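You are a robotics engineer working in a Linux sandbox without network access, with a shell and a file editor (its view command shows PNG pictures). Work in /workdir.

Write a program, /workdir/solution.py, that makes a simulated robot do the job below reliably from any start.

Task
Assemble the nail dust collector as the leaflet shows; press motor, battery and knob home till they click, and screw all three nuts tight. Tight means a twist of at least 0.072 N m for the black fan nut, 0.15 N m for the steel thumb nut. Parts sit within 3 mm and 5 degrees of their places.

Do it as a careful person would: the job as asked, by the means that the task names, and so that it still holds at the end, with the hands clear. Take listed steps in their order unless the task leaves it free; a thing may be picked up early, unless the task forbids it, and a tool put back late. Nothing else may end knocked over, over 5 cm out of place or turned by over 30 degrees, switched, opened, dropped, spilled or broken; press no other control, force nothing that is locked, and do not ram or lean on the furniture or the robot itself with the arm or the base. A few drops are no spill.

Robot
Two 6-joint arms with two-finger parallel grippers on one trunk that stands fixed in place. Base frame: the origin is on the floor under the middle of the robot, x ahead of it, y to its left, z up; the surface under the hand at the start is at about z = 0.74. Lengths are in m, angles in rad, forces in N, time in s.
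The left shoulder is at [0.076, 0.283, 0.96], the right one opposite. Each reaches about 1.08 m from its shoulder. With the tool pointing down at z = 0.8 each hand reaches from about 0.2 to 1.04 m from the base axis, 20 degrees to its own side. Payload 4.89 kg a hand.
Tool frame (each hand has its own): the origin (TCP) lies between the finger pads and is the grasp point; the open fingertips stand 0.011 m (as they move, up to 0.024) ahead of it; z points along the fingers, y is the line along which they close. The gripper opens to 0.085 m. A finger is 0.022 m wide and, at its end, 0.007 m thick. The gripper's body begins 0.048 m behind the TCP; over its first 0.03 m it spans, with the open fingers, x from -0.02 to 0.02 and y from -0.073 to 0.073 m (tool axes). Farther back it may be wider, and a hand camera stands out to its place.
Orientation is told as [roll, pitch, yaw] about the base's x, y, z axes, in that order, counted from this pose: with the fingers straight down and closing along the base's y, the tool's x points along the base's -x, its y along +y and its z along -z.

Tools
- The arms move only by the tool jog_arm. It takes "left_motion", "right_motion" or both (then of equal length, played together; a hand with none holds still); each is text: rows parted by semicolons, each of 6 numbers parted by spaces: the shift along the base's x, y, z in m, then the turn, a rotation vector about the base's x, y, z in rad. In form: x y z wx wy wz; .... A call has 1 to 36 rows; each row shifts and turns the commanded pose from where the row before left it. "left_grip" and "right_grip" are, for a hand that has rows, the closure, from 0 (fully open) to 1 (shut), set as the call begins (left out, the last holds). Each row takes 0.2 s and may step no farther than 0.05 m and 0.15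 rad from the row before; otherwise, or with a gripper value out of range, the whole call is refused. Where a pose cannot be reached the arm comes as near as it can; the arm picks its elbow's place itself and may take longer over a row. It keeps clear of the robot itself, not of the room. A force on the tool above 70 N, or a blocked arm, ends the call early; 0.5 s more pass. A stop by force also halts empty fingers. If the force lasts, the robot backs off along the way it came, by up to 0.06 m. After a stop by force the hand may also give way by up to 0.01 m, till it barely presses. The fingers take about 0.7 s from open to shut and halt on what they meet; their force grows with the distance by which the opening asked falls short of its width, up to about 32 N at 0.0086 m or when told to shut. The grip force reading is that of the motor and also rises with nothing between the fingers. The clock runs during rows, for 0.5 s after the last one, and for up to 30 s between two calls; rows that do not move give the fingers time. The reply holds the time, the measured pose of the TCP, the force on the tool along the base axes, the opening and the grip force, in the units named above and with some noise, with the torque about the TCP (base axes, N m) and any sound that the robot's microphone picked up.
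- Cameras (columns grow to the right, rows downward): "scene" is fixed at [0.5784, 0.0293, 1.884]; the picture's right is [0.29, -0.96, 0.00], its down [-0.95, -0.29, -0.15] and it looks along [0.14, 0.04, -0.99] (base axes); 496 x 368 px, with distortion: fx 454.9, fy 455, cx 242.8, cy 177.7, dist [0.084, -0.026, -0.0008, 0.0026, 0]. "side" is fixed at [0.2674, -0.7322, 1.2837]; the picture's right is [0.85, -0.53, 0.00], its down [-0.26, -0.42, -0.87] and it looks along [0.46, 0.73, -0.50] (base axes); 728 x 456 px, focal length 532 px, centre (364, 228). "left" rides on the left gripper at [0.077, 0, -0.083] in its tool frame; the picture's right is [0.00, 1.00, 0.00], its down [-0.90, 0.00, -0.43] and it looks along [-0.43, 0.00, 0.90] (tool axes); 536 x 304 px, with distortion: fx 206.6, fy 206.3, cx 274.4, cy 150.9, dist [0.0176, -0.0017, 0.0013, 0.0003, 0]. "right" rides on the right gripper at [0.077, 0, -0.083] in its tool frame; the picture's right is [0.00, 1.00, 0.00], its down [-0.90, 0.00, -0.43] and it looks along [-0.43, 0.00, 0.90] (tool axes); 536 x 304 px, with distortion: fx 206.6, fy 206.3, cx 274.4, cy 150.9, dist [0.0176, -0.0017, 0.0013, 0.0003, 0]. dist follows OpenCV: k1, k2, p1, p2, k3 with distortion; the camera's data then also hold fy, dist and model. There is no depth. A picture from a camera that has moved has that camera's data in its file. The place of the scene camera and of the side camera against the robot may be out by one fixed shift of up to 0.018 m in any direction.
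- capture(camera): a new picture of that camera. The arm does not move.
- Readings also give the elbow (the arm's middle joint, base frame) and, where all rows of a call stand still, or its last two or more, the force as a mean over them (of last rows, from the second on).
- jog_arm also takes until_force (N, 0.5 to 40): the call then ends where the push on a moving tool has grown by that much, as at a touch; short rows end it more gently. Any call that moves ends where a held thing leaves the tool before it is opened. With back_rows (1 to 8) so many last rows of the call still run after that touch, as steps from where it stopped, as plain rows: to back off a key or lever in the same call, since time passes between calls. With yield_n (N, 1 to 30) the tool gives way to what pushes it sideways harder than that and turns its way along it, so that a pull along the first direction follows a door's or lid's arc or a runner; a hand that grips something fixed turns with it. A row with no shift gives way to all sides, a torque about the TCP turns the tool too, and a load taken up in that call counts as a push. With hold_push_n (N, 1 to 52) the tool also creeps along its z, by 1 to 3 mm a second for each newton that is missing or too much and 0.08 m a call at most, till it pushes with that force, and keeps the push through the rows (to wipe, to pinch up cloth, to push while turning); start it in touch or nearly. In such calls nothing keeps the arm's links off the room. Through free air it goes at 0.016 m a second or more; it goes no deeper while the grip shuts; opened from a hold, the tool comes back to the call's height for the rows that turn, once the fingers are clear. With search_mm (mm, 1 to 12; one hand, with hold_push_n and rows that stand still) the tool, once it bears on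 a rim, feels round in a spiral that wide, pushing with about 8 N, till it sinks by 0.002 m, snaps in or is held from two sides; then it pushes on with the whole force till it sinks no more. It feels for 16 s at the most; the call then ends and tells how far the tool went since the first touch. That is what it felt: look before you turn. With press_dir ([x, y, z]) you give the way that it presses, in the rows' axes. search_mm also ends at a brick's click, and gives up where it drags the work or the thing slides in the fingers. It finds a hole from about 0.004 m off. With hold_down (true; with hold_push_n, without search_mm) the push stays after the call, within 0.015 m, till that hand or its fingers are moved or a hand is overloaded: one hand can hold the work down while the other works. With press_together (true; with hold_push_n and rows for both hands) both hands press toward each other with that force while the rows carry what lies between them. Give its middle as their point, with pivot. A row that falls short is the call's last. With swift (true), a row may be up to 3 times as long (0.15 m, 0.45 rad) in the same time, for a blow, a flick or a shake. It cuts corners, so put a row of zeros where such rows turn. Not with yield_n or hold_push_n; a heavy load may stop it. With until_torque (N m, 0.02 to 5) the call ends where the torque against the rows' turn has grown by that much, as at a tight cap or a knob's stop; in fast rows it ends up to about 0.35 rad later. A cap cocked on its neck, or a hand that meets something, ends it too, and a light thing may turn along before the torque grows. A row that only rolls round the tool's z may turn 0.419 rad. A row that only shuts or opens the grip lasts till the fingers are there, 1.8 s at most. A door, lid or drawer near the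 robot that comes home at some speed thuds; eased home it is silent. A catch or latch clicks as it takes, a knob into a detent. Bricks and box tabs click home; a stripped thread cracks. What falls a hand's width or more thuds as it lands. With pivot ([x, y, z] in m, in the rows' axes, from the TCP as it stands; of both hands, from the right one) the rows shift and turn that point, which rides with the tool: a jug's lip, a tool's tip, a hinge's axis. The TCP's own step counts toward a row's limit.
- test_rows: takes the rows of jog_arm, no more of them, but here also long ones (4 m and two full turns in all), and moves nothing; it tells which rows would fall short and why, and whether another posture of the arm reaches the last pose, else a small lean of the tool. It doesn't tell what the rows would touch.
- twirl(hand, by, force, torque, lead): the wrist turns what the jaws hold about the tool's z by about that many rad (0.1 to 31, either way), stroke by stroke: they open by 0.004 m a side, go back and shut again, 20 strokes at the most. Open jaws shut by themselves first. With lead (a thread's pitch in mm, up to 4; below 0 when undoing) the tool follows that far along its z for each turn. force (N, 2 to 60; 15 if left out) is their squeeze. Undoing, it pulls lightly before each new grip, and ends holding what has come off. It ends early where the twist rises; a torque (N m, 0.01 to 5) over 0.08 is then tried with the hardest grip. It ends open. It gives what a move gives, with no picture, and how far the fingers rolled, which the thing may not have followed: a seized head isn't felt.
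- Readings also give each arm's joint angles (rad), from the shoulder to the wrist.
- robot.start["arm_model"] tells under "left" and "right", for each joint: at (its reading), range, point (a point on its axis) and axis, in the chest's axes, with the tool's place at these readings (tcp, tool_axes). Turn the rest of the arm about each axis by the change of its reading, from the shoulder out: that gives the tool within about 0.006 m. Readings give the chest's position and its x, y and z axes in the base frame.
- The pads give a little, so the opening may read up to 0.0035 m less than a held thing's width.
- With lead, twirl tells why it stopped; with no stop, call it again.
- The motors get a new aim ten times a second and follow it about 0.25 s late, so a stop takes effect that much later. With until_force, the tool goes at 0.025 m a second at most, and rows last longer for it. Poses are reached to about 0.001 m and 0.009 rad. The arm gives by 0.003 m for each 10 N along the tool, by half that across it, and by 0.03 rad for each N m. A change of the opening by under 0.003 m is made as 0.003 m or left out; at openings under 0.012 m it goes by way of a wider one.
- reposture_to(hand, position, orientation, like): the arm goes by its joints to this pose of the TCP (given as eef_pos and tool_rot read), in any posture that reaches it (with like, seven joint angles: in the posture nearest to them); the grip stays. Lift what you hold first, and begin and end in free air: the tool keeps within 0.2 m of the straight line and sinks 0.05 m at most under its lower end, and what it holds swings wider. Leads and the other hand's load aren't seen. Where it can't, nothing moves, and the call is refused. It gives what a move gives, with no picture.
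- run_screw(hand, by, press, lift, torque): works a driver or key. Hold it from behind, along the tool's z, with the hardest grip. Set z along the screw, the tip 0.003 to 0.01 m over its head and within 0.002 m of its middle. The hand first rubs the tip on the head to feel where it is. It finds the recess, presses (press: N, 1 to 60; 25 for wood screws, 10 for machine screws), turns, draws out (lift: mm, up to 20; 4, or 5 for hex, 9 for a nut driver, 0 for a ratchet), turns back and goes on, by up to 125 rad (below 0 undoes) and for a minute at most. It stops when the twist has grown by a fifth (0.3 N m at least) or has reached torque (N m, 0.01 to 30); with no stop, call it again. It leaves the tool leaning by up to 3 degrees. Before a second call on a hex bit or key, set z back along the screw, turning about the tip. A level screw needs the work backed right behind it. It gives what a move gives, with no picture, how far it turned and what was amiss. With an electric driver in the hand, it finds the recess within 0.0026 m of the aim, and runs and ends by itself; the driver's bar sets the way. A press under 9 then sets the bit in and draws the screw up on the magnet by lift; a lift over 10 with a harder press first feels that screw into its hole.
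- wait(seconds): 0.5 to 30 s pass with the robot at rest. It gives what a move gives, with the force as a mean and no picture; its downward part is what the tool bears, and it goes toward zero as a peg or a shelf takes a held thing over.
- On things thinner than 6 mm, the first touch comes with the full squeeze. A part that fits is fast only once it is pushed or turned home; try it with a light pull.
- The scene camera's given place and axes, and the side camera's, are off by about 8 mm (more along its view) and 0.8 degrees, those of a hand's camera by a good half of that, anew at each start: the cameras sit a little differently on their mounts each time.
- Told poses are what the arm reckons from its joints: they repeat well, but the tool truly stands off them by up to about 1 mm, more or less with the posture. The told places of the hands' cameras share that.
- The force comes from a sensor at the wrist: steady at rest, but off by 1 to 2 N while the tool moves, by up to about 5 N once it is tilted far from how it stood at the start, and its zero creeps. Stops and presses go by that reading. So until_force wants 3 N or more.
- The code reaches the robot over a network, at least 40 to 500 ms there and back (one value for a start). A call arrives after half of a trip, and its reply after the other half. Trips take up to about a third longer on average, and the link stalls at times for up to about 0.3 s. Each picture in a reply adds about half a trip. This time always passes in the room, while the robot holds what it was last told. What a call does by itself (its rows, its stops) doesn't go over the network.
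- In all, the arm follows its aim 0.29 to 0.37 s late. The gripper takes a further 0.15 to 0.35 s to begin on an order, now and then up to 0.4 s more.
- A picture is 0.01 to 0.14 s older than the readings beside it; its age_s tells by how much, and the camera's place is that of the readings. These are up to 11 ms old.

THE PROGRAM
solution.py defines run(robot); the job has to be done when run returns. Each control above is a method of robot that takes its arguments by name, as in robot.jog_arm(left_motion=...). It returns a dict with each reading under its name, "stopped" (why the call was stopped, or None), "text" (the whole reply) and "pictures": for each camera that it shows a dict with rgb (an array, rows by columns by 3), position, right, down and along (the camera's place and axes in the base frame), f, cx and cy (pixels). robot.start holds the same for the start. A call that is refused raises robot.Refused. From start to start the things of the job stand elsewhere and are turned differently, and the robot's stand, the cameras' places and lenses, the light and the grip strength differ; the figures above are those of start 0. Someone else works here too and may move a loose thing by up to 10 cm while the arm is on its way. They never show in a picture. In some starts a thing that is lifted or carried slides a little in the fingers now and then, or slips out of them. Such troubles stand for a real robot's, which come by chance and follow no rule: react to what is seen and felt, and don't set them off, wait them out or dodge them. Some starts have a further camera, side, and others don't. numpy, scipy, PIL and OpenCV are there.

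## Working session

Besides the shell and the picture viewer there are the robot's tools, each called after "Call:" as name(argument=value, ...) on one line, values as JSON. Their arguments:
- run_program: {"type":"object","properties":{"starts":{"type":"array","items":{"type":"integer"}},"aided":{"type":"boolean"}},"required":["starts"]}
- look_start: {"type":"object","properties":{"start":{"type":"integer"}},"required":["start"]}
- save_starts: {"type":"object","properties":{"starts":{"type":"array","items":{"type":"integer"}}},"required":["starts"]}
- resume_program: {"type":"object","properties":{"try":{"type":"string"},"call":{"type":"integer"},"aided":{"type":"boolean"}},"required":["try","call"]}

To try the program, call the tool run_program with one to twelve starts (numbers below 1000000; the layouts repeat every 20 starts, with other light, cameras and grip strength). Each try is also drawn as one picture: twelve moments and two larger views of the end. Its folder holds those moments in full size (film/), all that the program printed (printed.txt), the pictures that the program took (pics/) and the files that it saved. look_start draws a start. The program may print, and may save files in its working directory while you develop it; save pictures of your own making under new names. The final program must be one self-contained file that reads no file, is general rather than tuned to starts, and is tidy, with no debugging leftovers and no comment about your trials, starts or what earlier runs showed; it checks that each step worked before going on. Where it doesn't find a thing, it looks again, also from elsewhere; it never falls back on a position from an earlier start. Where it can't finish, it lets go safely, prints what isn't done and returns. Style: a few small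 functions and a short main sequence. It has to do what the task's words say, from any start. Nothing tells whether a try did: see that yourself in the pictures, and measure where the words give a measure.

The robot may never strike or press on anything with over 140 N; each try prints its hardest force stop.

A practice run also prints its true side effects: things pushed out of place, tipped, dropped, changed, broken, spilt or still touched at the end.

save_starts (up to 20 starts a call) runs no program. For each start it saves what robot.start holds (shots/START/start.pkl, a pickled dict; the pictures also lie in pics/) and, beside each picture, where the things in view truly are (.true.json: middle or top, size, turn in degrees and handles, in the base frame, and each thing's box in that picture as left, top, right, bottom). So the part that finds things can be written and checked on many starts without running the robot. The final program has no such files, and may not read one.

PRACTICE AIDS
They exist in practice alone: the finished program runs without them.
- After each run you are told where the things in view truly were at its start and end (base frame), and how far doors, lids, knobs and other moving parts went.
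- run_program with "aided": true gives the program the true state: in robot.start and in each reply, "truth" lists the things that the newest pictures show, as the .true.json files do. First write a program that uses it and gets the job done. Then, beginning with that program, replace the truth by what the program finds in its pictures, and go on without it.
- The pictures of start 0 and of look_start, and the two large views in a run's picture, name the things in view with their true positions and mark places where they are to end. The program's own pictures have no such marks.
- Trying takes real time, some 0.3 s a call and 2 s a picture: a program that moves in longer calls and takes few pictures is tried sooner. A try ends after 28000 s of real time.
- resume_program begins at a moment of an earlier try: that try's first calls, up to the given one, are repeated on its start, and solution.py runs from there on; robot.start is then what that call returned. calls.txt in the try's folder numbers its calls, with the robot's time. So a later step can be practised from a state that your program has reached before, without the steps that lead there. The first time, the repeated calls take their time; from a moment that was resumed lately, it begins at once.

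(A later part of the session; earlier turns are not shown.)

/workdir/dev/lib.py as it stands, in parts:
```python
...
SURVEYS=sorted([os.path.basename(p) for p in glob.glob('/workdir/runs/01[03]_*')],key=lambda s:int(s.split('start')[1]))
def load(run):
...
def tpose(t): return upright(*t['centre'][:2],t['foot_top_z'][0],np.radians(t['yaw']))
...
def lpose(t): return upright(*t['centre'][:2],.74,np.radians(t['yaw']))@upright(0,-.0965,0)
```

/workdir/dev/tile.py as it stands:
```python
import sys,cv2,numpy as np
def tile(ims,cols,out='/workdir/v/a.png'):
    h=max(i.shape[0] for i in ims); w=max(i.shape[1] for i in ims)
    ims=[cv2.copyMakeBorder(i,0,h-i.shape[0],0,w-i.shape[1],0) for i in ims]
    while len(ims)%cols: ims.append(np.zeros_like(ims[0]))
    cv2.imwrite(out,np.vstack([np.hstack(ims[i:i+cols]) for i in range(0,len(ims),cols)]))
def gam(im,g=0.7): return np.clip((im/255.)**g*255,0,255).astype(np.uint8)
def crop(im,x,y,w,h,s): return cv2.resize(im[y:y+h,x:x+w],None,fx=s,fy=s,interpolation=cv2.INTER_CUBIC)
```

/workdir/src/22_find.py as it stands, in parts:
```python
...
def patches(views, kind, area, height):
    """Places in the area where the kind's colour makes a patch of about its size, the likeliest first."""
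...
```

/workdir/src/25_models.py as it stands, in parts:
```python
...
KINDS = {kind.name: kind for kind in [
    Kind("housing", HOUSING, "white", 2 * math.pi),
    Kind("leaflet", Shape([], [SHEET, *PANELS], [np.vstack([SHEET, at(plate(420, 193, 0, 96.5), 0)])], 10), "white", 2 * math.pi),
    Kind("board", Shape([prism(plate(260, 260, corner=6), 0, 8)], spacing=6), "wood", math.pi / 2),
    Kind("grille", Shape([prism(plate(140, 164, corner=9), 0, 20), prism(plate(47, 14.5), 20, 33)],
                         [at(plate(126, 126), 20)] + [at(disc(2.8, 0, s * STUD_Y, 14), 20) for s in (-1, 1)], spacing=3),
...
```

```bash
cd /workdir; cat > dev/t.py <<'E'
from lib import *
np.set_printoptions(precision=0)
ims=[]
for run in SURVEYS:
    vs,T,eyes=load(run); H=tpose(T['housing'][0]); out=[]
    for side in ('left','right'):
        high=[v for v in vs if v.tag=='high' and v.side==side][3:]
        p=patches(high,KINDS['housing'],[[.35,-.3],[1.05,.3]],.8); d=(p[:,:2]-H.p[:2])*1e3; i=abs(d).max(1).argmin(); out.append('H %d %s'%(i,d[i]))
        if run[-2:]=='24' and side=='left':
            for v in high: c=v.colours; ims+= [cv2.resize(v.rgb[:,:,::-1],None,fx=.7,fy=.7),cv2.resize((np.dstack([c['white'],c['wood'],c['copper']])*255).astype(np.uint8),None,fx=.7,fy=.7)]
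    high=[v for v in vs if v.tag=='high']
    for t in T['board']:
        s=np.sign(t['centre'][1]); area=np.sort(H.p[:2]+[[-.36,0],[.3,.65*s]],0)
        p=patches(high,KINDS['board'],area,.749); d=(p[:,:2]-t['centre'][:2])*1e3; i=abs(d).max(1).argmin(); out.append('B %d %s %d'%(i,d[i],t['yaw']))
    L=lpose(T['leaflet'][0]); out.append('L %s %.0f'%((L.p-H.p)[:2]*1e3,np.degrees(L.yaw)))
    print(run[-2:],' | '.join(out))
tile(ims,4)
E
./py dev/t.py
```

```text
20 H 0 [-27. -44.] | H 0 [-17. -34.] | B 0 [34. 52.] -90 | B 0 [-56. -64.] -90 | L [144.  94.] -89
21 H 0 [-31. -59.] | H 0 [-21. -29.] | B 0 [ 8. 37.] -90 | B 1 [ 68. -69.] -90 | L [159. -46.] -88
22 H 2 [-26. -71.] | H 0 [ -6. -51.] | B 0 [-47. -31.] -90 | B 0 [-67. -47.] -90 | L [160.  19.] -90
23 H 0 [-20. -57.] | H 0 [-10. -47.] | B 0 [-53.  45.] -90 | B 0 [-93.  19.] -90 | L [156.  13.] -90
24 H 3 [-19. -55.] | H 0 [ -9. -55.] | B 0 [-54. -27.] -90 | B 0 [-84.  57.] -90 | L [180. -20.] -90
25 H 0 [-32. -56.] | H 0 [-22. -46.] | B 0 [-51.  44.] -90 | B 0 [-61. -42.] -90 | L [165.  -4.] -91
26 H 1 [-28. -74.] | H 0 [-18. -54.] | B 0 [-62. -43.] -89 | B 0 [-55. -74.] -90 | L [182.   6.] -89
27 H 0 [-21. -50.] | H 0 [-11. -50.] | B 0 [-55.  12.] -90 | B 0 [-42. -68.] -90 | L [143.  -2.] -92
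28 H 0 [-15. -47.] | H 0 [ -5. -47.] | B 0 [-51. -32.] -89 | B 0 [-61. -67.] -89 | L [150. -87.] -90
29 H 0 [-27. -53.] | H 0 [ -7. -33.] | B 0 [-56. -75.] -90 | B 0 [14. 31.] -90 | L [172.  17.] -90
30 H 1 [-19. -62.] | H 0 [-19. -42.] | B 0 [ 56. -50.] -90 | B 0 [-54. -56.] -90 | L [154.  -5.] -90
31 H 1 [-20. -70.] | H 0 [-10. -50.] | B 0 [-42. -23.] -90 | B 0 [-67. -54.] -89 | L [187.   3.] -89
32 H 0 [-20. -63.] | H 0 [-10. -43.] | B 0 [-23.  51.] -90 | B 0 [-63. -65.] -90 | L [168.  17.] -90
33 H 0 [-30. -69.] | H 0 [-30. -39.] | B 0 [-44.  15.] -92 | B 0 [-63. -49.] -90 | L [152.  42.] -91
34 H 0 [-23. -64.] | H 0 [-23. -54.] | B 0 [-37.  37.] -95 | B 0 [-60. -54.] -90 | L [174.  58.] -89
35 H 0 [-11. -56.] | H 0 [-11. -56.] | B 0 [ 38. -82.] -90 | B 0 [-52.  34.] -90 | L [164.   8.] -89
36 H 0 [-24. -64.] | H 0 [-14. -34.] | B 0 [-34.  -1.] -92 | B 0 [-59. -54.] -90 | L [138.  68.] -89
37 H 0 [-21. -69.] | H 0 [-11. -49.] | B 0 [-42. -13.] -90 | B 0 [-52. -49.] -90 | L [169. -16.] -89
38 H 0 [-36. -54.] | H 0 [-26. -44.] | B 0 [-57.  -8.] -90 | B 0 [-57. -84.] -90 | L [138.  52.] -90
39 H 0 [-19. -57.] | H 0 [-29. -57.] | B 0 [-47. -14.] -92 | B 0 [-64. -61.] -90 | L [113.  46.] -89
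```

View /workdir/v/a.png

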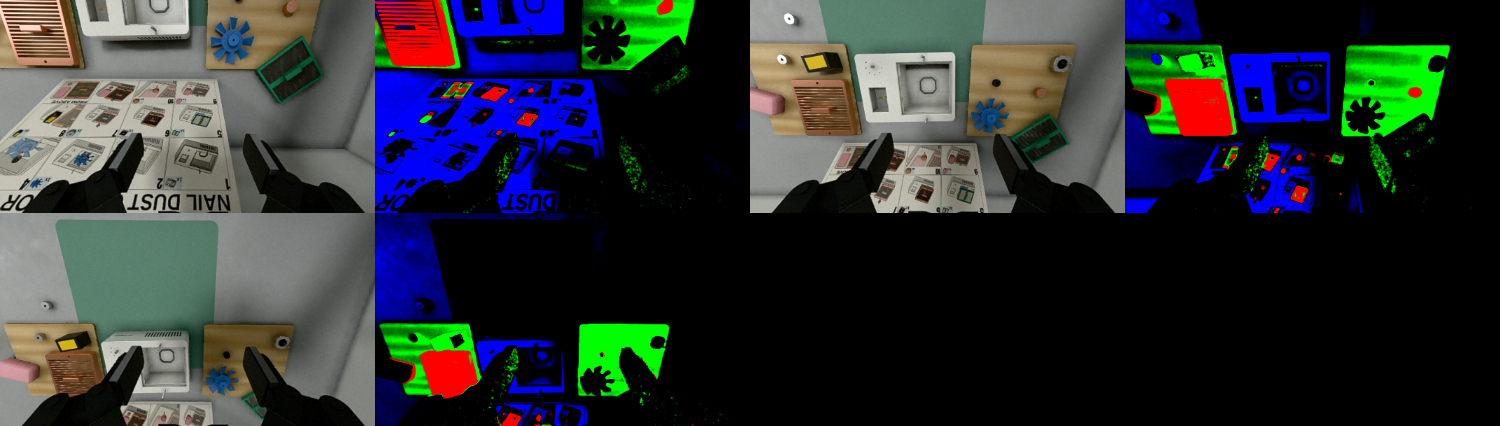

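```bash
cd /workdir; cut -c1-330 runs/009_start11/printed.txt | head -70; echo; cut -c1-260 runs/008_start2/printed.txt | grep -v "stroke\|regrip" | grep -i "shut\|held\|descend\|press\|check\|seen"| head -90
```

```text
right housing [600.1 -29.6 740. ] y-87.9 t0.0 match 0.74 mount [-0.6 -5.1 -4.6] [0.9 1.8 4.9]
battery seen [ 377.9 -266.5  738.8] y-3.4 t0.0 match 0.61
  down 44.2 [ 378.  -266.4  794.3] F [ 0.  -0.6  0.7] T [9. 2. 3.] w 54.4 | 
  shut 46.7 [ 378.  -266.5  794.3] F [ 0.1 -0.5  0.6] T [5. 4. 2.] w 38.0 | 
  held0 8 [  1.5   0.3 -56.4] y-90.0 t0.9 expected [ -0.2   0.1 -55.5] y-90.2 t0.2 0.73
  lift 50.1 [ 377.5 -266.7  930.4] F [ 0.7  0.  -1.6] T [ 2. 11. -3.] w 38.0 | 
  held1 9 [  1.3  -0.2 -56.7] y-90.2 t1.5 0.75 housing [600.3 -29.7 740. ] y-87.8 t0.0 0.65
battery rel yaw -2.3160173825334445e-16
  descend (rel [0.6 0.3 9.9]) 62.9 [ 626.9 -100.9  845.4] F [1.7 0.3 0.8] T [0. 7. 3.] w 38.0 | stopped in row 20 (right hand): the force on the tool changed by as much as was asked; the commanded pose now lies on the row's line, as far along as the tool got
  press 5 {} (rel [ 0.6  0.7 10. ]) 66.0 [ 626.9 -100.5  845.5] F [3.7 1.2 2.8] T [5. 8. 1.] w 38.0 | 
  press 10 {} (rel [0.6 0.8 9.6]) 69.0 [ 626.9 -100.4  845.1] F [2.1 0.4 9.1] T [ 2.  8. -1.] w 38.0 | 
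  press 15 {} (rel [0.6 0.6 8.4]) 72.1 [ 626.9 -100.6  843.9] F [ 1.   0.2 13.1] T [-1.  9.  0.] w 38.0 | 
   HEARD 75.1 'snap'
  press 20 {} (rel [ 0.8  0.7 -1.4]) 75.1 [ 627.1 -100.5  834.1] F [-1.  -1.  18.4] T [ 5. 12.  3.] w 38.0 | heard: snap
  press 30 {} (rel [ 0.8  0.7 -1.4]) 78.2 [ 627.1 -100.5  834.1] F [-3.8 -2.7 29.8] T [11. 30. -1.] w 38.0 | 
  open 81.7 [ 627.1 -100.5  834.1] F [ 0.  -0.3  0.5] T [6. 3. 2.] w 46.4 | 
battery check 10 [-0.3  0.5 -1.6] y-0.3 t0.7 0.71
left housing [600.3 -29.6 738.8] y-87.9 t0.1 match 0.70 mount [ 2.5 -5.1 -8.5] [-2.   4.1  8.7]
motor seen [546.3 352.5 747.6] y-89.9 t0.0 match 0.60
  down 133.9 [546.3 352.4 778.2] F [ 0.4 -1.  -0.7] T [13.  5.  3.] w 54.4 | 
  shut 136.4 [546.4 352.3 778.1] F [ 0.4 -1.8 -0.7] T [20.  3.  1.] w 38.0 | 
  held0 20 [ -0.5  -0.1 -29.7] y-90.7 t1.3 expected [ -0.3   0.3 -30.5] y-90.1 t0.3 0.58
  lift 140.0 [546.4 352.2 929.6] F [ 0.7  0.1 -2.4] T [ 0.  9. -1.] w 38.0 | 
  held1 21 [ -0.8  -0.1 -29.5] y-90.4 t0.9 0.68 housing [599.8 -29.2 738.9] y-87.9 t0.1 0.60
  descend (rel [-0.   0.2  4.4]) 151.7 [599.8  10.8 780.8] F [-0.3  0.2 -0.4] T [11.  3.  2.] w 38.0 | stopped in row 8 (left hand): the force on the tool changed by as much as was asked; the commanded pose now lies on the row's line, as far along as the tool got
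  press 6 {} (rel [-0.1  0.4  4.2]) 154.7 [599.7  11.  780.6] F [-1.4  0.9  4.3] T [4. 1. 0.] w 38.0 | 
  press 15 {'search_mm': 4} (rel [-3.3  0.6  2. ]) 163.7 [596.5  11.2 778.4] F [ 1.2 -0.3  0. ] T [ 3. 15.  0.] w 38.0 | the left tool went since the first touch: [-0.0032, 0.0003, -0.0022] / stopped in row 10 (left hand): it sank and bears again, or is held from two sides; the commanded pose is now the measured one
   HEARD 166.7 'snap'
  press 30 {} (rel [-2.8  0.9 -0.1]) 166.7 [597.   11.5 776.3] F [-6.8  5.1 27.7] T [ 7. 19.  1.] w 38.0 | heard: snap
  open 169.8 [596.9  11.5 776.3] F [ 0.5  0.2 -1.4] T [-2.  6.  0.] w 46.0 | 
impeller seen [690.4 186.2 747.4] y11.2 t0.0 match 0.58
  down 186.8 [691.  185.8 784.2] F [ 0.8 -0.6 -1.6] T [ 9. 11.  2.] w 40.8 | 
  shut 189.2 [691.  185.8 784.4] F [ 0.8 -0.9 -1. ] T [14. 12.  2.] w 26.0 | 
  held0 24 [ -0.7  -0.1 -36.2] y11.0 t0.6 expected [ -0.6   0.4 -37. ] y11.0 t0.1 0.56
  lift 192.9 [690.  186.6 929.9] F [ 0.  -0.6 -1.8] T [8. 0. 0.] w 26.0 | 
  held1 25 [ -0.8  -0.  -36.3] y11.0 t0.8 0.51 housing [601.5 -29.9 738.8] y-87.4 t0.1 0.44
  descend (rel [-0.3  0.5 26.8]) 203.5 [599.   11.4 819.2] F [ 0.6 -0.6 -0.5] T [8. 8. 4.] w 26.0 | stopped in row 11 (left hand): the force on the tool changed by as much as was asked; the commanded pose now lies on the row's line, as far along as the tool got
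  press 5 {'search_mm': 4} (rel [-2.5  0.7  0. ]) 210.3 [596.8  11.6 792.4] F [ 0.4 -0.5 -0.2] T [9. 7. 4.] w 26.0 | the left tool went since the first touch: [-0.002, 0.0002, -0.0269] / stopped in row 10 (left hand): it sank and bears again, or is held from two sides; the commanded pose is now the measured one
  open 212.6 [596.8  11.6 792.4] F [ 0.5 -0.6 -0.5] T [8. 6. 3.] w 34.4 | 
knob seen [570.9 183.1 746.7] y154.5 t0.0 match 0.55
  down 229.9 [571.  183.  775.7] F [ 0.2 -0.2 -0.8] T [4. 4. 3.] w 42.4 | 
  shut 232.1 [571.  183.  775.6] F [ 0.  -0.4 -0.5] T [6. 0. 2.] w 25.6 | 
  held0 28 [  0.8  -0.3 -29.4] y154.4 t2.4 expected [ -0.1   0.1 -28.9] y154.4 t0.2 0.69
  lift 235.8 [571.2 183.1 930. ] F [ 0.3 -0.8 -1.7] T [10.  4.  0.] w 25.6 | 
  held1 29 [  0.7  -0.3 -29.4] y154.4 t2.0 0.68 housing [598.9 -30.8 738.9] y-87.4 t0.1 0.52
  descend (rel [ 0.1 -0.2 10.4]) 245.8 [ 549.1 -104.   847.9] F [ 0.5 -1.1  0.1] T [12. 12.  1.] w 25.6 | stopped in row 6 (left hand): the force on the tool changed by as much as was asked; the commanded pose now lies on the row's line, as far along as the tool got
  press 12 {'search_mm': 4} (rel [-1.2 -0.7  1.4]) 251.8 [ 547.8 -104.5  838.9] F [ 0.  -0.6  1.6] T [7. 4. 3.] w 25.6 | the left tool went since the first touch: [-0.0011, -0.0004, -0.009] / stopped in row 10 (left hand): it sank and bears again, or is held from two sides; the commanded pose is now the measured one
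   HEARD 254.8 'snap'
  press 25 {} (rel [-1.3 -0.8 -0.2]) 254.8 [ 547.7 -104.6  837.3] F [-3.9  3.4 23.3] T [22. 18.  1.] w 25.6 | heard: snap
  open 257.5 [ 547.7 -104.5  837.3] F [ 0.5 -0.4 -0.5] T [4. 7. 3.] w 34.8 | 
knob check 30 [ 1.6 -0.5 -2.9] y0.3 t1.6 0.53

motor seen [554.8 373.  747.6] y134.8 t0.0 match 0.60
  shut 40.0 [554.4 373.1 778.7] F [-0.7 -0.4  0.1] T [ 6. -9.  2.] w 38.0 | 
  held0 8 [  0.3   0.1 -30. ] y90.5 t2.5 expected [  0.2  -0.3 -31.1] y90.0 t0.0 0.56
  held1 9 [ -0.1   0.2 -30.6] y90.7 t0.9 0.63 housing [606.1 -29.2 739.6] y-92.3 t0.0 0.65
  descend (rel [ 0.7 -0.1  2. ]) 54.3 [608.3  13.1 778.6] F [-0.2 -0.4  0.9] T [ 5. -6.  0.] w 38.0 | stopped in row 9 (left hand): the force on the tool changed by as much as was asked; the commanded pose now lies on the row's line, as far along as the tool g
  press 10 {} (rel [ 0.9 -0.3  1.9]) 57.2 [608.5  12.9 778.5] F [0.2 0.  8.7] T [ 7. -3.  0.] w 38.0 | 
  press 25 {} (rel [ 0.5 -0.4  1. ]) 60.1 [608.1  12.8 777.6] F [-7.4  3.6 25. ] T [13.  0.  2.] w 38.0 | heard: snap
motor check 10 [-0.3 -0.1  1.7] y0.6 t0.0 0.69
impeller seen [685.  213.8 748.1] y-89.7 t0.0 match 0.54
  shut 86.5 [685.3 213.6 785.8] F [-0.1 -0.5  1. ] T [12. -2.  0.] w 25.7 | 
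  held0 14 [ -0.5   0.1 -37.2] y-89.8 t0.9 expected [ -0.3   0.1 -37.7] y-89.7 t0.3 0.54
  held1 15 [ -0.6   0.1 -37.2] y-89.9 t0.9 0.50 housing [605.8 -29.1 739.6] y-92.3 t0.0 0.64
  descend (rel [ 0.2 -0.1  1.7]) 102.9 [608.2  12.8 793.9] F [-0.6 -0.3  1. ] T [ 4. -9.  2.] w 25.7 | stopped in row 28 (left hand): the force on the tool changed by as much as was asked; the commanded pose now lies on the row's line, as far along as the tool
  press 6 {} (rel [ 0.3 -0.2  1.6]) 105.8 [608.3  12.7 793.8] F [-2.2  0.4  7.1] T [16. -4.  2.] w 25.7 | 
impeller check 16 [0.2 0.2 1.8] y2.9 t1.0 0.59
fan_nut seen [605.9 239.2 747.8] y133.5 t0.0 match 0.66
  shut 131.6 [605.9 239.3 774.7] F [-0.3 -0.1 -0.1] T [ 2. -3.  2.] w 19.5 | 
  held0 20 [  1.3   0.2 -28.9] y133.7 t0.3 expected [ -0.1  -0.1 -26.9] y133.6 t0.2 0.49
  held1 21 [  0.5  -0.4 -27.8] y133.6 t0.3 0.38 housing [606.  -29.2 739.6] y-92.2 t0.0 0.63
  descend (rel [-0.2  0.2  6.2]) 143.9 [607.6  13.3 813.6] F [-0.5 -0.3  0.3] T [  3. -10.   1.] w 19.5 | stopped in row 7 (left hand): the force on the tool changed by as much as was asked; the commanded pose now lies on the row's line, as far along as the to
  press 5 {} (rel [-0.2  0.2  6.2]) 146.8 [607.6  13.3 813.6] F [-1.1  0.3  5. ] T [ 9. -2. -1.] w 19.5 | 
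fan_nut check 22 [-0.7 -0.3  0.2] y0.1 t1.0 0.57
filter seen [668.1 384.9 747.6] y76.6 t0.1 match 0.78
  shut 293.7 [668.5 384.8 784.3] F [0.  0.  0.9] T [0. 0. 0.] w 13.9 | 
  held0 26 [ -0.2   0.2 -36.3] y90.3 t0.2 expected [ -0.3  -0.1 -36.7] y90.3 t0.2 0.77
  held1 27 [ -0.1   0.2 -36.5] y90.1 t0.4 0.72 housing [605.9 -28.4 739.5] y-92.2 t0.0 0.52
  descend (rel [-0.   0.2  1.2]) 308.2 [608.1  13.1 837.4] F [0.  0.4 0.6] T [-5. -4.  1.] w 13.9 | stopped in row 12 (left hand): the force on the tool changed by as much as was asked; the commanded pose now lies on the row's line, as far along as the tool go
  press 6 {} (rel [ 0.2 -0.1  1.1]) 311.1 [608.3  12.8 837.3] F [-4.2  1.1  8.3] T [ 13. -23.  10.] w 13.9 | 
filter check 28 [0.  0.5 1.8] y0.1 t0.6 0.71
grille seen [ 663.2 -249.5  747.1] y-90.2 t0.0 match 0.60
  shut 364.0 [ 663.4 -248.8  793.1] F [0.5 0.2 0.1] T [-3.  4.  1.] w 13.9 | 
  held0 38 [ -0.4   0.4 -45.3] y-179.9 t0.7 expected [ -0.5   0.1 -46. ] y179.8 t0.3 0.58
  held1 39 [  0.6   1.1 -45.9] y-179.9 t1.2 0.50 housing [605.6 -28.3 739.9] y-92.0 t0.1 0.40
  descend (rel [ 0.8  0.  -1. ]) 379.0 [608.2  14.7 855. ] F [-0.9 -1.2  3.2] T [15. 20.  1.] w 13.9 | 
  press 6 {} (rel [ 0.8  0.  -1. ]) 381.8 [608.2  14.7 855. ] F [-0.3 -1.1  4.5] T [35. -2.  7.] w 13.9 | 
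grille check 40 [-0.3  1.1 -1.2] y0.2 t0.7 0.71
thumb_nut seen [ 448.5 -236.5  739.6] y-1.2 t0.0 match 0.48
  shut 409.9 [ 448.7 -236.6  766.3] F [0.5 0.  0.2] T [3. 6. 1.] w 23.8 | 
  held0 44 [  0.6   0.4 -27.4] y-1.2 t1.3 expected [ -0.2   0.1 -26.7] y-1.2 t0.1 0.51
  held1 45 [ -0.2   0.5 -26.7] y-1.2 t2.2 0.55 housing [605.6 -27.8 740. ] y-92.0 t0.1 0.39
  descend (rel [0.4 0.  4.3]) 423.7 [680.8  11.2 861. ] F [ 0.4 -0.5  0.8] T [ 9. -4.  2.] w 23.8 | stopped in row 11 (right hand): the force on the tool changed by as much as was asked; the commanded pose now lies on the row's line, as far along as the tool g
  press 5 {} (rel [0.3 0.  4.3]) 426.6 [680.7  11.2 861. ] F [ 2.4 -1.4  4.3] T [ 8. -3.  2.] w 23.8 | 
thumb_nut check 46 [ 0.2  0.2 -0.2] y-0.1 t0.8 0.59
thumb_nut seen [ 435.4 -219.2  739.4] y35.1 t0.0 match 0.56
  shut 589.3 [ 435.9 -219.3  766.5] F [-0.4 -0.6  0.3] T [ 8. -7.  1.] w 24.1 | 
  held0 52 [  0.3   0.3 -27.5] y35.4 t1.5 expected [ -0.5   0.1 -27.1] y35.3 t0.0 0.52
  held1 53 [ -0.2   0.4 -26.8] y35.3 t1.0 0.43 housing [606.7 -28.1 739.9] y-92.6 t0.1 0.40
  descend (rel [-0.1 -0.   4.1]) 602.5 [534.7  16.6 861.1] F [ 0.1 -0.7  0.4] T [ 7. -4.  1.] w 24.1 | stopped in row 11 (right hand): the force on the tool changed by as much as was asked; the commanded pose now lies on the row's line, as far along as the too
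  press 5 {} (rel [-0.1 -0.   4. ]) 605.3 [534.7  16.6 861. ] F [-1.  -1.6  4.7] T [ 8. -1.  0.] w 24.1 | 
thumb_nut check 54 [-0.1 -0.4  2.1] y0.3 t1.1 0.59
battery seen [ 393.2 -268.5  738.7] y175.8 t0.0 match 0.56
  shut 699.0 [ 393.9 -268.5  791.6] F [-0.6 -0.4  0. ] T [ 7. -9.  1.] w 38.0 | 
  held0 58 [  1.7   0.7 -54. ] y90.1 t0.8 expected [  0.1   0.7 -52.9] y89.9 t0.1 0.69
  held1 59 [  1.5   0.4 -53.6] y90.2 t0.5 0.66 housing [605.8 -28.  740. ] y-92.2 t0.1 0.33
  descend (rel [-0.   0.6 22.1]) 711.7 [ 626.5 -101.3  857.9] F [ 0.5  2.  -2.9] T [27.  1.  9.] w 38.0 | stopped in row 9 (right hand): the force on the tool changed by as much as was asked; the commanded pose now lies on the row's line, as far along as the t
  descend (rel [-0.1  0.5 14. ]) 723.2 [ 626.5 -100.7  847.9] F [-0.4  0.1  1.4] T [ 4. -1.  0.] w 0.0 | stopped in row 4 (right hand): the force on the tool changed by as much as was asked; the commanded pose now lies on the row's line, as far along as the to
  press 10 {} (rel [ 0.   0.3 13.9]) 726.1 [ 626.6 -100.9  847.8] F [-2.4  1.3 10.8] T [7. 2. 1.] w 0.0 | 
  press 25 {} (rel [ 0.1  0.3 13.8]) 729.0 [ 626.7 -100.9  847.7] F [-8.7  0.  26.6] T [ 5. 16. -2.] w 0.0 | 
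  press 35 {} (rel [ 0.1  0.4 13.7]) 731.9 [ 626.7 -100.8  847.6] F [-8.2 -1.2 34.5] T [ 0. 21. -1.] w 0.0 | 
battery check 60 [-0.3  0.8 10.6] y0.7 t3.0 0.41
pad seen [ 643.5 -422.8  745.6] y-156.6 t0.0 match 0.36
  shut 758.2 [ 643.4 -422.6  775.6] F [-0.4 -0.7 -0.1] T [10. -7.  0.] w 56.1 | 
  held0 64 [ -0.1   0.1 -29.9] y-90.5 t1.0 expected [  0.2  -0.1 -30. ] y-90.0 t0.1 0.35
  held1 65 [  0.3  -0.3 -30.2] y-90.0 t1.3 0.40 housing [606.  -28.  739.9] y-92.1 t0.1 0.25
  descend (rel [0.4 0.2 2.7]) 771.5 [ 626.7 -101.   837.6] F [-0.7 -1.   1.7] T [4. 2. 2.] w 56.1 | stopped in row 9 (right hand): the force on the tool changed by as much as was asked; the commanded pose now lies on the row's line, as far along as the tool go
  press 8 {} (rel [0.8 0.3 2.6]) 774.4 [ 627.1 -100.9  837.5] F [ 0.3 -0.5  7. ] T [-17. -32.  -5.] w 56.1 | 
pad check 66 [-0.5  1.1  2.1] y0.0 t2.5 0.49
knob seen [546.6 186.2 747.2] y-168.7 t0.0 match 0.50
  shut 802.8 [546.5 186.3 776.1] F [-0.5 -0.2  0.8] T [ 3. -5.  2.] w 26.1 | 
  held0 70 [ -0.1   0.1 -29.1] y-168.8 t2.8 expected [  0.2  -0.1 -28.9] y-168.7 t0.1 0.66
  held1 71 [  0.1   0.2 -29.7] y-168.8 t3.3 0.67 housing [605.8 -28.6 739.5] y-92.3 t0.0 0.31
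  descend (rel [0.1 0.2 7.8]) 815.1 [548.3 -98.6 847.2] F [-1.  -0.2  1.2] T [ 12. -11.   1.] w 26.1 | stopped in row 6 (left hand): the force on the tool changed by as much as was asked; the commanded pose now lies on the row's line, as far along as the tool 
  press 10 {} (rel [0.1 0.2 7.7]) 818.0 [548.3 -98.6 847.1] F [-2.6  0.9  9.1] T [22. -7.  1.] w 26.1 | 
  press 25 {} (rel [ 0.3  0.  -1.2]) 820.9 [548.5 -98.8 838.2] F [-5.9  7.2 25.3] T [27.  5.  0.] w 26.1 | heard: snap
knob check 72 [-0.7  0.8 -4.3] y0.3 t2.1 0.54
```

```bash
cd /workdir; for r in 009_start2 009_start10 011_start23 012_start10; do echo == $r; grep -h "stroke [5-9]\|curve\|hold\|HEARD\|descend\|press" runs/$r/printed.txt | cut -c1-900 | tail -14; done; grep -h "" runs/011_start26/printed.txt | sed -n 14,45p | cut -c1-250
```

```text
== 009_start2
  descend (rel [ 0.3 -0.3  1.3]) 54.7 [608.3  12.9 778.3] F [ 0.2 -1.   1. ] T [13.  1.  1.] w 38.0 | stopped in row 10 (left hand): the force on the tool changed by as much as was asked; the commanded pose now lies on the row's line, as far along as the tool got
  press 15 {} (rel [ 0.8 -0.6  1. ]) 57.5 [608.8  12.6 778. ] F [-0.8  0.4 15.2] T [14.  8.  0.] w 38.0 | 
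   HEARD 60.4 'snap'
  press 30 {} (rel [ 0.6 -0.3  0. ]) 60.4 [608.6  12.9 777. ] F [-5.   3.6 28.6] T [12. 15.  1.] w 38.0 | heard: snap
  descend (rel [ 0.1 -0.2  0.6]) 98.8 [607.5  12.5 794.5] F [ 0.3 -0.3  0.6] T [6. 1. 2.] w 25.7 | stopped in row 28 (left hand): the force on the tool changed by as much as was asked; the commanded pose now lies on the row's line, as far along as the tool got
  descend (rel [0.1 0.2 4.4]) 134.3 [608.   13.2 813.5] F [-1.1  0.1  1.1] T [ -2. -12.   0.] w 19.5 | stopped in row 10 (left hand): the force on the tool changed by as much as was asked; the commanded pose now lies on the row's line, as far along as the tool got
  press 4 {} (rel [0.2 0.1 4.4]) 137.2 [608.1  13.1 813.5] F [-1.7  0.4  5.4] T [  6. -10.   1.] w 19.5 | 
  stroke 5 tot 29.9 204.3 [608.1  13.2 809. ] F [-0.5 -0.4  0.3] T [-1. -7.  0.] w 20.1 | 
  stroke 6 tot 34.9 216.9 [608.3  13.5 808. ] F [-0.1  2.2  0.1] T [ -2. -24.   1.] w 20.1 | 
  stroke 7 tot 37.9 227.8 [607.8  13.4 808.5] F [-0.3 -0.3  0.9] T [-21.   2.  -2.] w 19.5 | stopped in row 10 (left hand): the torque grew by the amount asked; the commanded pose is now the measured one
curve [(1.49, 0.04, np.float64(0.0)), (1.41, 0.06, np.float64(0.3)), (1.33, 0.09, np.float64(0.0)), (1.25, 0.02, np.float64(0.3)), (1.18, 0.14, np.float64(-0.1)), (1.1, 0.17, np.float64(0.4)), (1.02, 0.15, np.float64(0.2)), (0.94, 0.2, np.float64(0.4)), (0.86, 0.22, np.float64(-0.1)), (0.78, 0.22, np.float64(0.2)), (0.7, 0.27, np.float64(0.4)), (0.62, 0.2, np.float64(0.2)), (0.54, 0.24, np.float64(0.0)), (0.46, 0.14, np.float64(0.6)), (0.38, 0.17, np.float64(0.1)), (0.3, 0.21, np.float64(0.4)), (0.22, 0.21, np.float64(0.7)), (0.14, 0.19, np.float64(-0.1)), (0.06, 0.11, np.float64(0.9)), (-0.02, 0.22, np.float64(0.4)), (-0.1, 0.28, np.float64(1.3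)), (-0.18, 0.2, np.float64(1.0)), (-0.26, 0.2, np.float64(0.1)), (-0.34, 0.17, np.float64(0.0)), (-0.42, 0.2, np.float64(0.0)), (-0.5, 0.25, np.float64(0.2)), (-0.58, 0.23, np.float64(0.7)), (-0.66, 0.18, np.float64(0.3)), (-0.74, 0.17, np.float6
== 009_start10
  descend (rel [ 0.4  0.3 -0.2]) 51.4 [630.8  24.6 855.5] F [-0.2 -0.2  0.1] T [10. -8.  3.] w 13.9 | stopped in row 24 (right hand): the force on the tool changed by as much as was asked; the commanded pose now lies on the row's line, as far along as the tool got
  descend (rel [-0.5 -0.2  4.4]) 85.1 [557.6  26.7 860.3] F [-0.6  0.2  0.8] T [ 1. -3.  0.] w 24.1 | stopped in row 10 (right hand): the force on the tool changed by as much as was asked; the commanded pose now lies on the row's line, as far along as the tool got
  press 4 {} (rel [-0.5 -0.2  4.4]) 87.8 [557.6  26.7 860.3] F [-3.4 -0.4  3.5] T [-1.  2.  3.] w 24.1 | 
  stroke 5 tot 29.9 154.7 [557.3  26.5 855.5] F [ 0.2  0.1 -2.8] T [ 5.  1. -1.] w 24.1 | 
  stroke 6 tot 34.9 167.7 [557.4  26.8 855. ] F [-0.5  0.   0.1] T [ -4. -17.  -1.] w 23.5 | 
  stroke 7 tot 37.7 178.9 [558.2  26.3 855.4] F [ 2.9 -0.8 -0.3] T [-3.  5. -2.] w 24.1 | stopped in row 9 (right hand): the torque grew by the amount asked; the commanded pose is now the measured one
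curve [(1.42, 0.03, np.float64(0.2)), (1.34, 0.05, np.float64(-0.1)), (1.26, 0.08, np.float64(0.1)), (1.18, 0.15, np.float64(0.1)), (1.11, 0.17, np.float64(-0.4)), (1.03, 0.17, np.float64(-0.3)), (0.95, 0.18, np.float64(-0.4)), (0.86, 0.09, np.float64(-0.2)), (0.78, 0.07, np.float64(-0.6)), (0.7, 0.15, np.float64(-0.4)), (0.63, 0.17, np.float64(-0.1)), (0.55, 0.16, np.float64(-0.3)), (0.46, 0.18, np.float64(-0.3)), (0.39, 0.13, np.float64(-0.1)), (0.31, 0.1, np.float64(-0.1)), (0.23, 0.19, np.float64(-0.1)), (0.14, 0.17, np.float64(-0.2)), (0.06, 0.14, np.float64(-0.4)), (-0.02, 0.06, np.float64(0.1)), (-0.1, 0.08, np.float64(1.0)), (-0.17, 0.16, np.float64(-0.1)), (-0.26, 0.16, np.float64(0.8)), (-0.33, 0.14, np.float64(0.1)), (-0.41, 0.12, np.float64(0.6)), (-0.49, 0.1, np.float64(0.1)), (-0.57, 0.19, np.float64(-0.2)), (-0.65, 0.19, np.float64(-0.3)), (-0.73, 0.13, np.float64(0.4)), (
  descend (rel [-0.2  0.5  8.7]) 257.5 [703.7  21.5 864.5] F [-0.3 -0.1  0.8] T [0. 6. 1.] w 24.1 | stopped in row 6 (right hand): the force on the tool changed by as much as was asked; the commanded pose now lies on the row's line, as far along as the tool got
  press 4 {} (rel [-0.6  0.4  8.2]) 260.3 [703.3  21.4 864. ] F [-0.8 -0.4  3.1] T [2. 3. 2.] w 24.1 | 
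curve [(1.48, 0.03, np.float64(0.1)), (1.46, 0.02, np.float64(0.0)), (1.45, 0.02, np.float64(0.3)), (1.42, 0.01, np.float64(-0.2)), (1.41, 0.01, np.float64(0.0)), (1.39, 0.02, np.float64(0.1)), (1.36, 0.02, np.float64(-0.2)), (1.34, 0.02, np.float64(-0.4)), (1.33, 0.03, np.float64(0.0)), (1.3, 0.02, np.float64(0.2)), (1.29, 0.02, np.float64(0.1)), (1.27, 0.01, np.float64(-0.1)), (1.24, 0.02, np.float64(-0.1)), (1.23, 0.0, np.float64(-0.3))]
== 011_start23
  descend (rel [ 0.5  1.7 28.3]) 47.6 [653.2 137.9 883.2] F [ 0.7  0.5 -0.7] T [ 6.  7. -8.] w 14.0 | stopped in row 7 (right hand): the force on the tool changed by as much as was asked; the commanded pose now lies on the row's line, as far along as the tool got
  descend (rel [-0.9 -0.2  4.8]) 80.4 [583.  110.8 860.2] F [-0.2 -0.1  0.6] T [3. 8. 2.] w 23.7 | stopped in row 9 (right hand): the force on the tool changed by as much as was asked; the commanded pose now lies on the row's line, as far along as the tool got
  press 4 {} (rel [-0.9 -0.2  4.8]) 83.1 [583.  110.8 860.2] F [-4.1 -1.8  4.9] T [1. 7. 0.] w 23.7 | 
    press(R,g,4); print(R.reply['text']); manual(R,.024,tq=.08)
== 012_start10
  stroke 5 tot 31.8 160.5 [557.6  26.5 855. ] F [-2.7  3.1 -0.2] T [ 0. -3.  3.] w 23.5 | 
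  stroke 6 tot 37.2 172.7 [557.9  26.6 854.4] F [-2.3  2.5  0.1] T [ 1. -4.  3.] w 24.1 | 
  stroke 7 tot 37.9 181.8 [557.2  26.8 854.8] F [-0.3  1.1  0.1] T [-2. 11. -8.] w 23.5 | stopped in row 4 (right hand): the torque grew by the amount asked; the commanded pose is now the measured one
curve 0.04 zero 0.004 0.005 ff 24.3 [10, 11, 13, 13, 13, 14, 14, 16, 20, 15, 15, 19, 19, 18, 9, 13, 12, 11, 10, 19, 21, 19, 22, 19, 17, 16, 18, 11, 11, 13]
  hold [11, 6, 6, 0, -2, -2, -3, 3]
curve 0.1 zero 0.001 0.003 ff 23.9 [24, 19, 16, 13, 22, 19, 13, 15, 19, 20, 13, 16, 20, 14, 13, 16, 20, 18, 16, 15]
  hold [11, 4, 4, 5, 3, 3, 1, -1]
curve -0.04 zero 0.000 0.005 ff 24.1 [-21, -18, -17, -16, -13, -14, -11, -17, -17, -19, -15, -18, -16, -13, -13, -8, -8, -11, -16, -19, -22, -19, -18, -14]
  hold [-10, -6, -5, -3, -2, 0, -1, -2]
  held0 12 [  0.5  -0.  -26.5] y92.7 t1.7 expected [ -0.3   0.1 -25.6] y92.7 t0.2 0.55
  lift 78.8 [ 417.1 -239.3  930.4] F [ 0.1  0.  -1.2] T [-1. -1. -1.] w 23.7 | 
ff 43.1
  held1 13 [ -1.    0.1 -26. ] y92.6 t2.0 0.75 housing [648.4 -25.7 739.4] y-91.7 t0.2 0.38
  descend (rel [-0.6  0.   5.9]) 90.1 [575.4  18.2 860.5] F [0.  0.6 0.8] T [-6.  4.  1.] w 23.7 | stopped in row 9 (right hand): the force on the tool changed by as much as was asked; the commanded pose now lies on the row's line, as far along as th
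  press 4 {} (rel [-0.6  0.   5.9]) 92.9 [575.4  18.2 860.5] F [-0.1  0.3  3.4] T [-8.  5.  2.] w 23.7 | 
time_s: 92.9
left_eef_pos: [0.4498, 0.4001, 1.0203]
left_tool_rot: [0.0, 0.0, 0.0]
left_wrist_force: [0.5, 0.4, 0.5]
left_mean force: [0.66, 0.39, 0.56]
left_wrist_torque: [-0.06, 0.07, 0.01]
left_grip_width: 0.0851
left_finger_force: 0.1
left_joint angles: [-0.298, -0.262, 0.0, 2.112, 1.85, 1.571, -0.3]
left_elbow: [-0.0431, 0.3809, 1.3699]
right_eef_pos: [0.5754, 0.0182, 0.8605]
right_tool_rot: [-0.003, -0.002, 2.4]
right_wrist_force: [-0.1, 0.3, 3.4]
right_mean force: [-0.14, 0.15, 3.19]
right_wrist_torque: [-0.08, 0.05, 0.02]
right_grip_width: 0.0237
right_finger_force: 42.5
right_joint angles: [0.504, 0.581, 0.0, 1.564, 2.149, 1.569, -1.895]
right_elbow: [0.2609, -0.3009, 1.3149]
right joints allow a turn about the tool's z of: [4.887, -1.047]
chest position: [0.0001, 0.0001, 0.9601]
chest axes: [[1.0, 0.0, 0.0001], [0.0, 1.0, 0.0], [-0.0001, 0.0, 1.0]]
Traceback (most recent call last):
```

```bash
cd /workdir; cut -c1-200 runs/009_start16/printed.txt | head -20; grep -h -A14 "^battery seen" runs/00[3-8]*/printed.txt | cut -c1-200 | head -60; python3 - <<'E'
import json,glob
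for s in range(20):
    for f in sorted(glob.glob(f'/workdir/shots/{s}/pics/*.true.json')):
        t=json.load(open(f)); t=t if isinstance(t,list) else t.get('things',t)
        b=[x for x in t if 'battery' in x['name']]
        if b: print(s,{k:v for k,v in b[0].items() if k not in('box','name')}); break
E
```

```text
right housing [633.6 -26.3 739.6] y-95.1 t0.2 match 0.72 mount [-3.6  2.2 -3.1] [-4.8  6.2 -1.8]
battery seen [ 381.3 -251.9  738.5] y169.6 t0.0 match 0.57
  down 38.9 [ 382.  -252.   793.8] F [-0.1  0.   0.1] T [ 0. -2. -1.] w 54.3 | 
  shut 41.2 [ 381.9 -252.   793.8] F [-0.1  0.   0. ] T [ 1. -5.  0.] w 38.0 | 
  held0 8 [  1.3   0.6 -56.5] y90.3 t1.2 expected [  0.    0.7 -55.3] y90.3 t0.1 0.72
  lift 44.2 [ 381.1 -251.9  929.8] F [ 0.4 -0.1 -2.3] T [ 2.  5. -1.] w 38.0 | 
  held1 9 [  1.4   0.6 -56.6] y90.3 t1.0 0.69 housing [633.4 -26.5 739.5] y-95.3 t0.2 0.54
battery rel yaw 180.0
  descend (rel [0.2 1.1 9.4]) 56.2 [650.6 -99.9 844.5] F [ 2.4  2.1 -2.5] T [ 16. -13.   0.] w 38.0 | stopped in row 21 (right hand): the force on the tool changed by as much as was asked; the command
  press 5 {} (rel [0.2 1.  9.3]) 59.1 [ 650.6 -100.   844.4] F [1.1 2.  4. ] T [14. -9. -2.] w 38.0 | 
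  press 10 {} (rel [0.2 1.  9.2]) 62.0 [ 650.6 -100.   844.3] F [-0.1  1.8  7.9] T [ 5. -8. -1.] w 38.0 | 
  press 15 {} (rel [0.1 1.1 7.7]) 64.9 [650.5 -99.9 842.8] F [-1.4  1.2 12.5] T [ 2. -6. -2.] w 38.0 | 
   HEARD 67.8 'snap'
  press 20 {} (rel [ 0.7  1.2 -1.6]) 67.8 [651.1 -99.8 833.5] F [-2.   0.4 17.6] T [ 2. 14.  4.] w 38.0 | heard: snap
  press 30 {} (rel [ 0.9  1.2 -2.4]) 70.7 [651.3 -99.8 832.7] F [-5.3 -1.6 27.9] T [8. 5. 3.] w 38.0 | 
  open 73.6 [651.3 -99.8 832.9] F [-0.3 -0.6  0. ] T [10. -4.  1.] w 46.4 | 
battery check 10 [-0.  -0.4 -1.4] y-0.2 t1.3 0.72
left housing [634. -26. 740.] y-95.1 t0.1 match 0.71 mount [ 0.5 -1.1 -5.8] [-1.8 -2.1  1. ]
motor seen [539.5 397.3 748.5] y-142.2 t0.0 match 0.64
  down 121.8 [539.2 397.2 779. ] F [ 0.6 -0.1  0.6] T [ 0. 10.  4.] w 54.3 | 
battery seen [ 431.3 -237.6  738.4] y84.1 t0.0 match 0.63
  down 670.9 [ 431.3 -238.2  790.7] F [ 0.5 -0.4  0.8] T [7. 7. 1.] w 54.5 | 
  shut 672.8 [ 431.3 -238.1  790.8] F [ 0.6 -0.4  1. ] T [ 6. 11.  1.] w 38.0 | 
  held0 56 [  1.6   0.4 -53.2] y89.6 t1.1 expected [  0.1   0.7 -52.4] y89.9 t0.3 0.58
  lift 675.6 [ 431.4 -237.9  929.8] F [ 0.8 -0.5 -1.9] T [ 9. 12. -1.] w 38.0 | 
  held1 57 [  1.4   0.9 -53.1] y89.9 t0.9 0.61 housing [628.3 -17.4 739.3] y-92.4 t0.1 0.43
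  descend (rel [ 0.2  0.8 16.3]) 684.8 [649.5 -90.6 851. ] F [ 0.3 -0.1 -1.4] T [13.  6.  2.] w 38.0 | stopped in row 11 (right hand): the force on the tool changed by as much as was asked; the comman
  open 686.8 [649.5 -91.5 851.3] F [ 0.5 -0.4  0.5] T [7. 8. 1.] w 46.4 | 
  descend (rel [-0.6  0.8 14.6]) 695.4 [648.7 -90.1 847.9] F [0.9 0.3 1.1] T [ 0. 14.  2.] w 0.0 | stopped in row 3 (right hand): the force on the tool changed by as much as was asked; the commanded p
  press 10 {} (rel [-0.5  0.  14.3]) 698.1 [648.8 -90.9 847.6] F [-0.7  1.9  9.3] T [ 6. 19.  2.] w 0.0 | 
  press 25 {} (rel [-0.5  0.  14.2]) 700.9 [648.8 -90.9 847.5] F [-4.7  0.2 24.5] T [ 2. 29.  3.] w 0.0 | 
  press 35 {} (rel [-0.4  0.  14.1]) 703.6 [648.9 -90.9 847.4] F [-7.  -1.1 35. ] T [ 3. 42.  0.] w 0.0 | 
  open 705.2 [648.9 -90.9 847.4] F [-7.  -1.2 34.8] T [ 5. 40. -1.] w 0.0 | 
battery check 58 [ 0.3  1.4 -3.2] y0.2 t1.6 0.32
pad seen [ 749.  -404.9  742.3] y23.4 t0.0 match 0.25
--
battery seen [ 393.2 -268.5  738.7] y175.8 t0.0 match 0.56
  down 696.7 [ 393.5 -268.5  791.6] F [-0.2 -0.8  0.2] T [11. -4.  1.] w 54.5 | 
  shut 699.0 [ 393.9 -268.5  791.6] F [-0.6 -0.4  0. ] T [ 7. -9.  1.] w 38.0 | 
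  held0 58 [  1.7   0.7 -54. ] y90.1 t0.8 expected [  0.1   0.7 -52.9] y89.9 t0.1 0.69
  lift 701.9 [ 392.6 -268.8  930.3] F [ 0.  -0.8 -2.2] T [12. -3.  0.] w 38.0 | 
  held1 59 [  1.5   0.4 -53.6] y90.2 t0.5 0.66 housing [605.8 -28.  740. ] y-92.2 t0.1 0.33
  descend (rel [-0.   0.6 22.1]) 711.7 [ 626.5 -101.3  857.9] F [ 0.5  2.  -2.9] T [27.  1.  9.] w 38.0 | stopped in row 9 (right hand): the force on the tool changed by as much as was asked; the comm
  open 714.0 [ 626.2 -102.2  858.9] F [-0.4 -0.3  0. ] T [ 5. -8.  0.] w 46.5 | 
  descend (rel [-0.1  0.5 14. ]) 723.2 [ 626.5 -100.7  847.9] F [-0.4  0.1  1.4] T [ 4. -1.  0.] w 0.0 | stopped in row 4 (right hand): the force on the tool changed by as much as was asked; the comma
  press 10 {} (rel [ 0.   0.3 13.9]) 726.1 [ 626.6 -100.9  847.8] F [-2.4  1.3 10.8] T [7. 2. 1.] w 0.0 | 
  press 25 {} (rel [ 0.1  0.3 13.8]) 729.0 [ 626.7 -100.9  847.7] F [-8.7  0.  26.6] T [ 5. 16. -2.] w 0.0 | 
  press 35 {} (rel [ 0.1  0.4 13.7]) 731.9 [ 626.7 -100.8  847.6] F [-8.2 -1.2 34.5] T [ 0. 21. -1.] w 0.0 | 
  open 733.5 [ 626.7 -100.8  847.6] F [-7.9 -1.3 34.9] T [ 1. 26.  0.] w 0.0 | 
battery check 60 [-0.3  0.8 10.6] y0.7 t3.0 0.41
pad seen [ 643.5 -422.8  745.6] y-156.6 t0.0 match 0.36
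0 {'centre': [0.578, -0.382, 0.767], 'size': [0.038, 0.06, 0.044], 'yaw': -11.0, 'tilt': 26, 'foot_top_z': [0.739, 0.796]}
1 {'centre': [0.625, -0.282, 0.767], 'size': [0.038, 0.06, 0.044], 'yaw': 10.0, 'tilt': 20, 'foot_top_z': [0.739, 0.794]}
2 {'centre': [0.393, -0.269, 0.762], 'size': [0.038, 0.06, 0.044], 'yaw': 176.0, 'tilt': 0, 'foot_top_z': [0.74, 0.784]}
3 {'centre': [0.52, -0.169, 0.767], 'size': [0.038, 0.06, 0.044], 'yaw': -64.0, 'tilt': 9, 'foot_top_z': [0.74, 0.794]}
4 {'centre': [0.538, -0.22, 0.77], 'size': [0.038, 0.06, 0.044], 'yaw': 10.0, 'tilt': 0, 'foot_top_z': [0.748, 0.792]}
5 {'centre': [0.499, -0.374, 0.759], 'size': [0.038, 0.06, 0.044], 'yaw': 6.0, 'tilt': 90, 'foot_top_z': [0.74, 0.778]}
6 {'centre': [0.571, -0.456, 0.766], 'size': [0.038, 0.06, 0.044], 'yaw': 83.0, 'tilt': 14, 'foot_top_z': [0.74, 0.791]}
7 {'centre': [0.436, -0.454, 0.762], 'size': [0.038, 0.06, 0.044], 'yaw': 43.0, 'tilt': 0, 'foot_top_z': [0.74, 0.784]}
8 {'centre': [0.456, -0.394, 0.767], 'size': [0.038, 0.06, 0.044], 'yaw': 88.0, 'tilt': 10, 'foot_top_z': [0.74, 0.794]}
9 {'centre': [0.623, -0.465, 0.766], 'size': [0.038, 0.06, 0.044], 'yaw': 27.0, 'tilt': 9, 'foot_top_z': [0.74, 0.792]}
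10 {'centre': [0.431, -0.238, 0.762], 'size': [0.038, 0.06, 0.044], 'yaw': 84.0, 'tilt': 0, 'foot_top_z': [0.74, 0.784]}
11 {'centre': [0.378, -0.267, 0.762], 'size': [0.038, 0.06, 0.044], 'yaw': -3.0, 'tilt': 0, 'foot_top_z': [0.74, 0.784]}
12 {'centre': [0.567, -0.407, 0.766], 'size': [0.038, 0.06, 0.044], 'yaw': 79.0, 'tilt': 14, 'foot_top_z': [0.74, 0.792]}
13 {'centre': [0.409, -0.259, 0.762], 'size': [0.038, 0.06, 0.044], 'yaw': -6.0, 'tilt': 0, 'foot_top_z': [0.74, 0.784]}
14 {'centre': [0.484, -0.166, 0.762], 'size': [0.038, 0.06, 0.044], 'yaw': -153.0, 'tilt': 0, 'foot_top_z': [0.74, 0.784]}
15 {'centre': [0.511, -0.349, 0.766], 'size': [0.038, 0.06, 0.044], 'yaw': 122.0, 'tilt': 7, 'foot_top_z': [0.74, 0.792]}
16 {'centre': [0.382, -0.252, 0.762], 'size': [0.038, 0.06, 0.044], 'yaw': 169.0, 'tilt': 0, 'foot_top_z': [0.74, 0.784]}
17 {'centre': [0.685, -0.271, 0.762], 'size': [0.038, 0.06, 0.044], 'yaw': -2.0, 'tilt': 0, 'foot_top_z': [0.74, 0.784]}
18 {'centre': [0.536, -0.446, 0.767], 'size': [0.038, 0.06, 0.044], 'yaw': -110.0, 'tilt': 13, 'foot_top_z': [0.74, 0.795]}
19 {'centre': [0.527, -0.363, 0.77], 'size': [0.038, 0.06, 0.044], 'yaw': -56.0, 'tilt': 0, 'foot_top_z': [0.748, 0.792]}
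```

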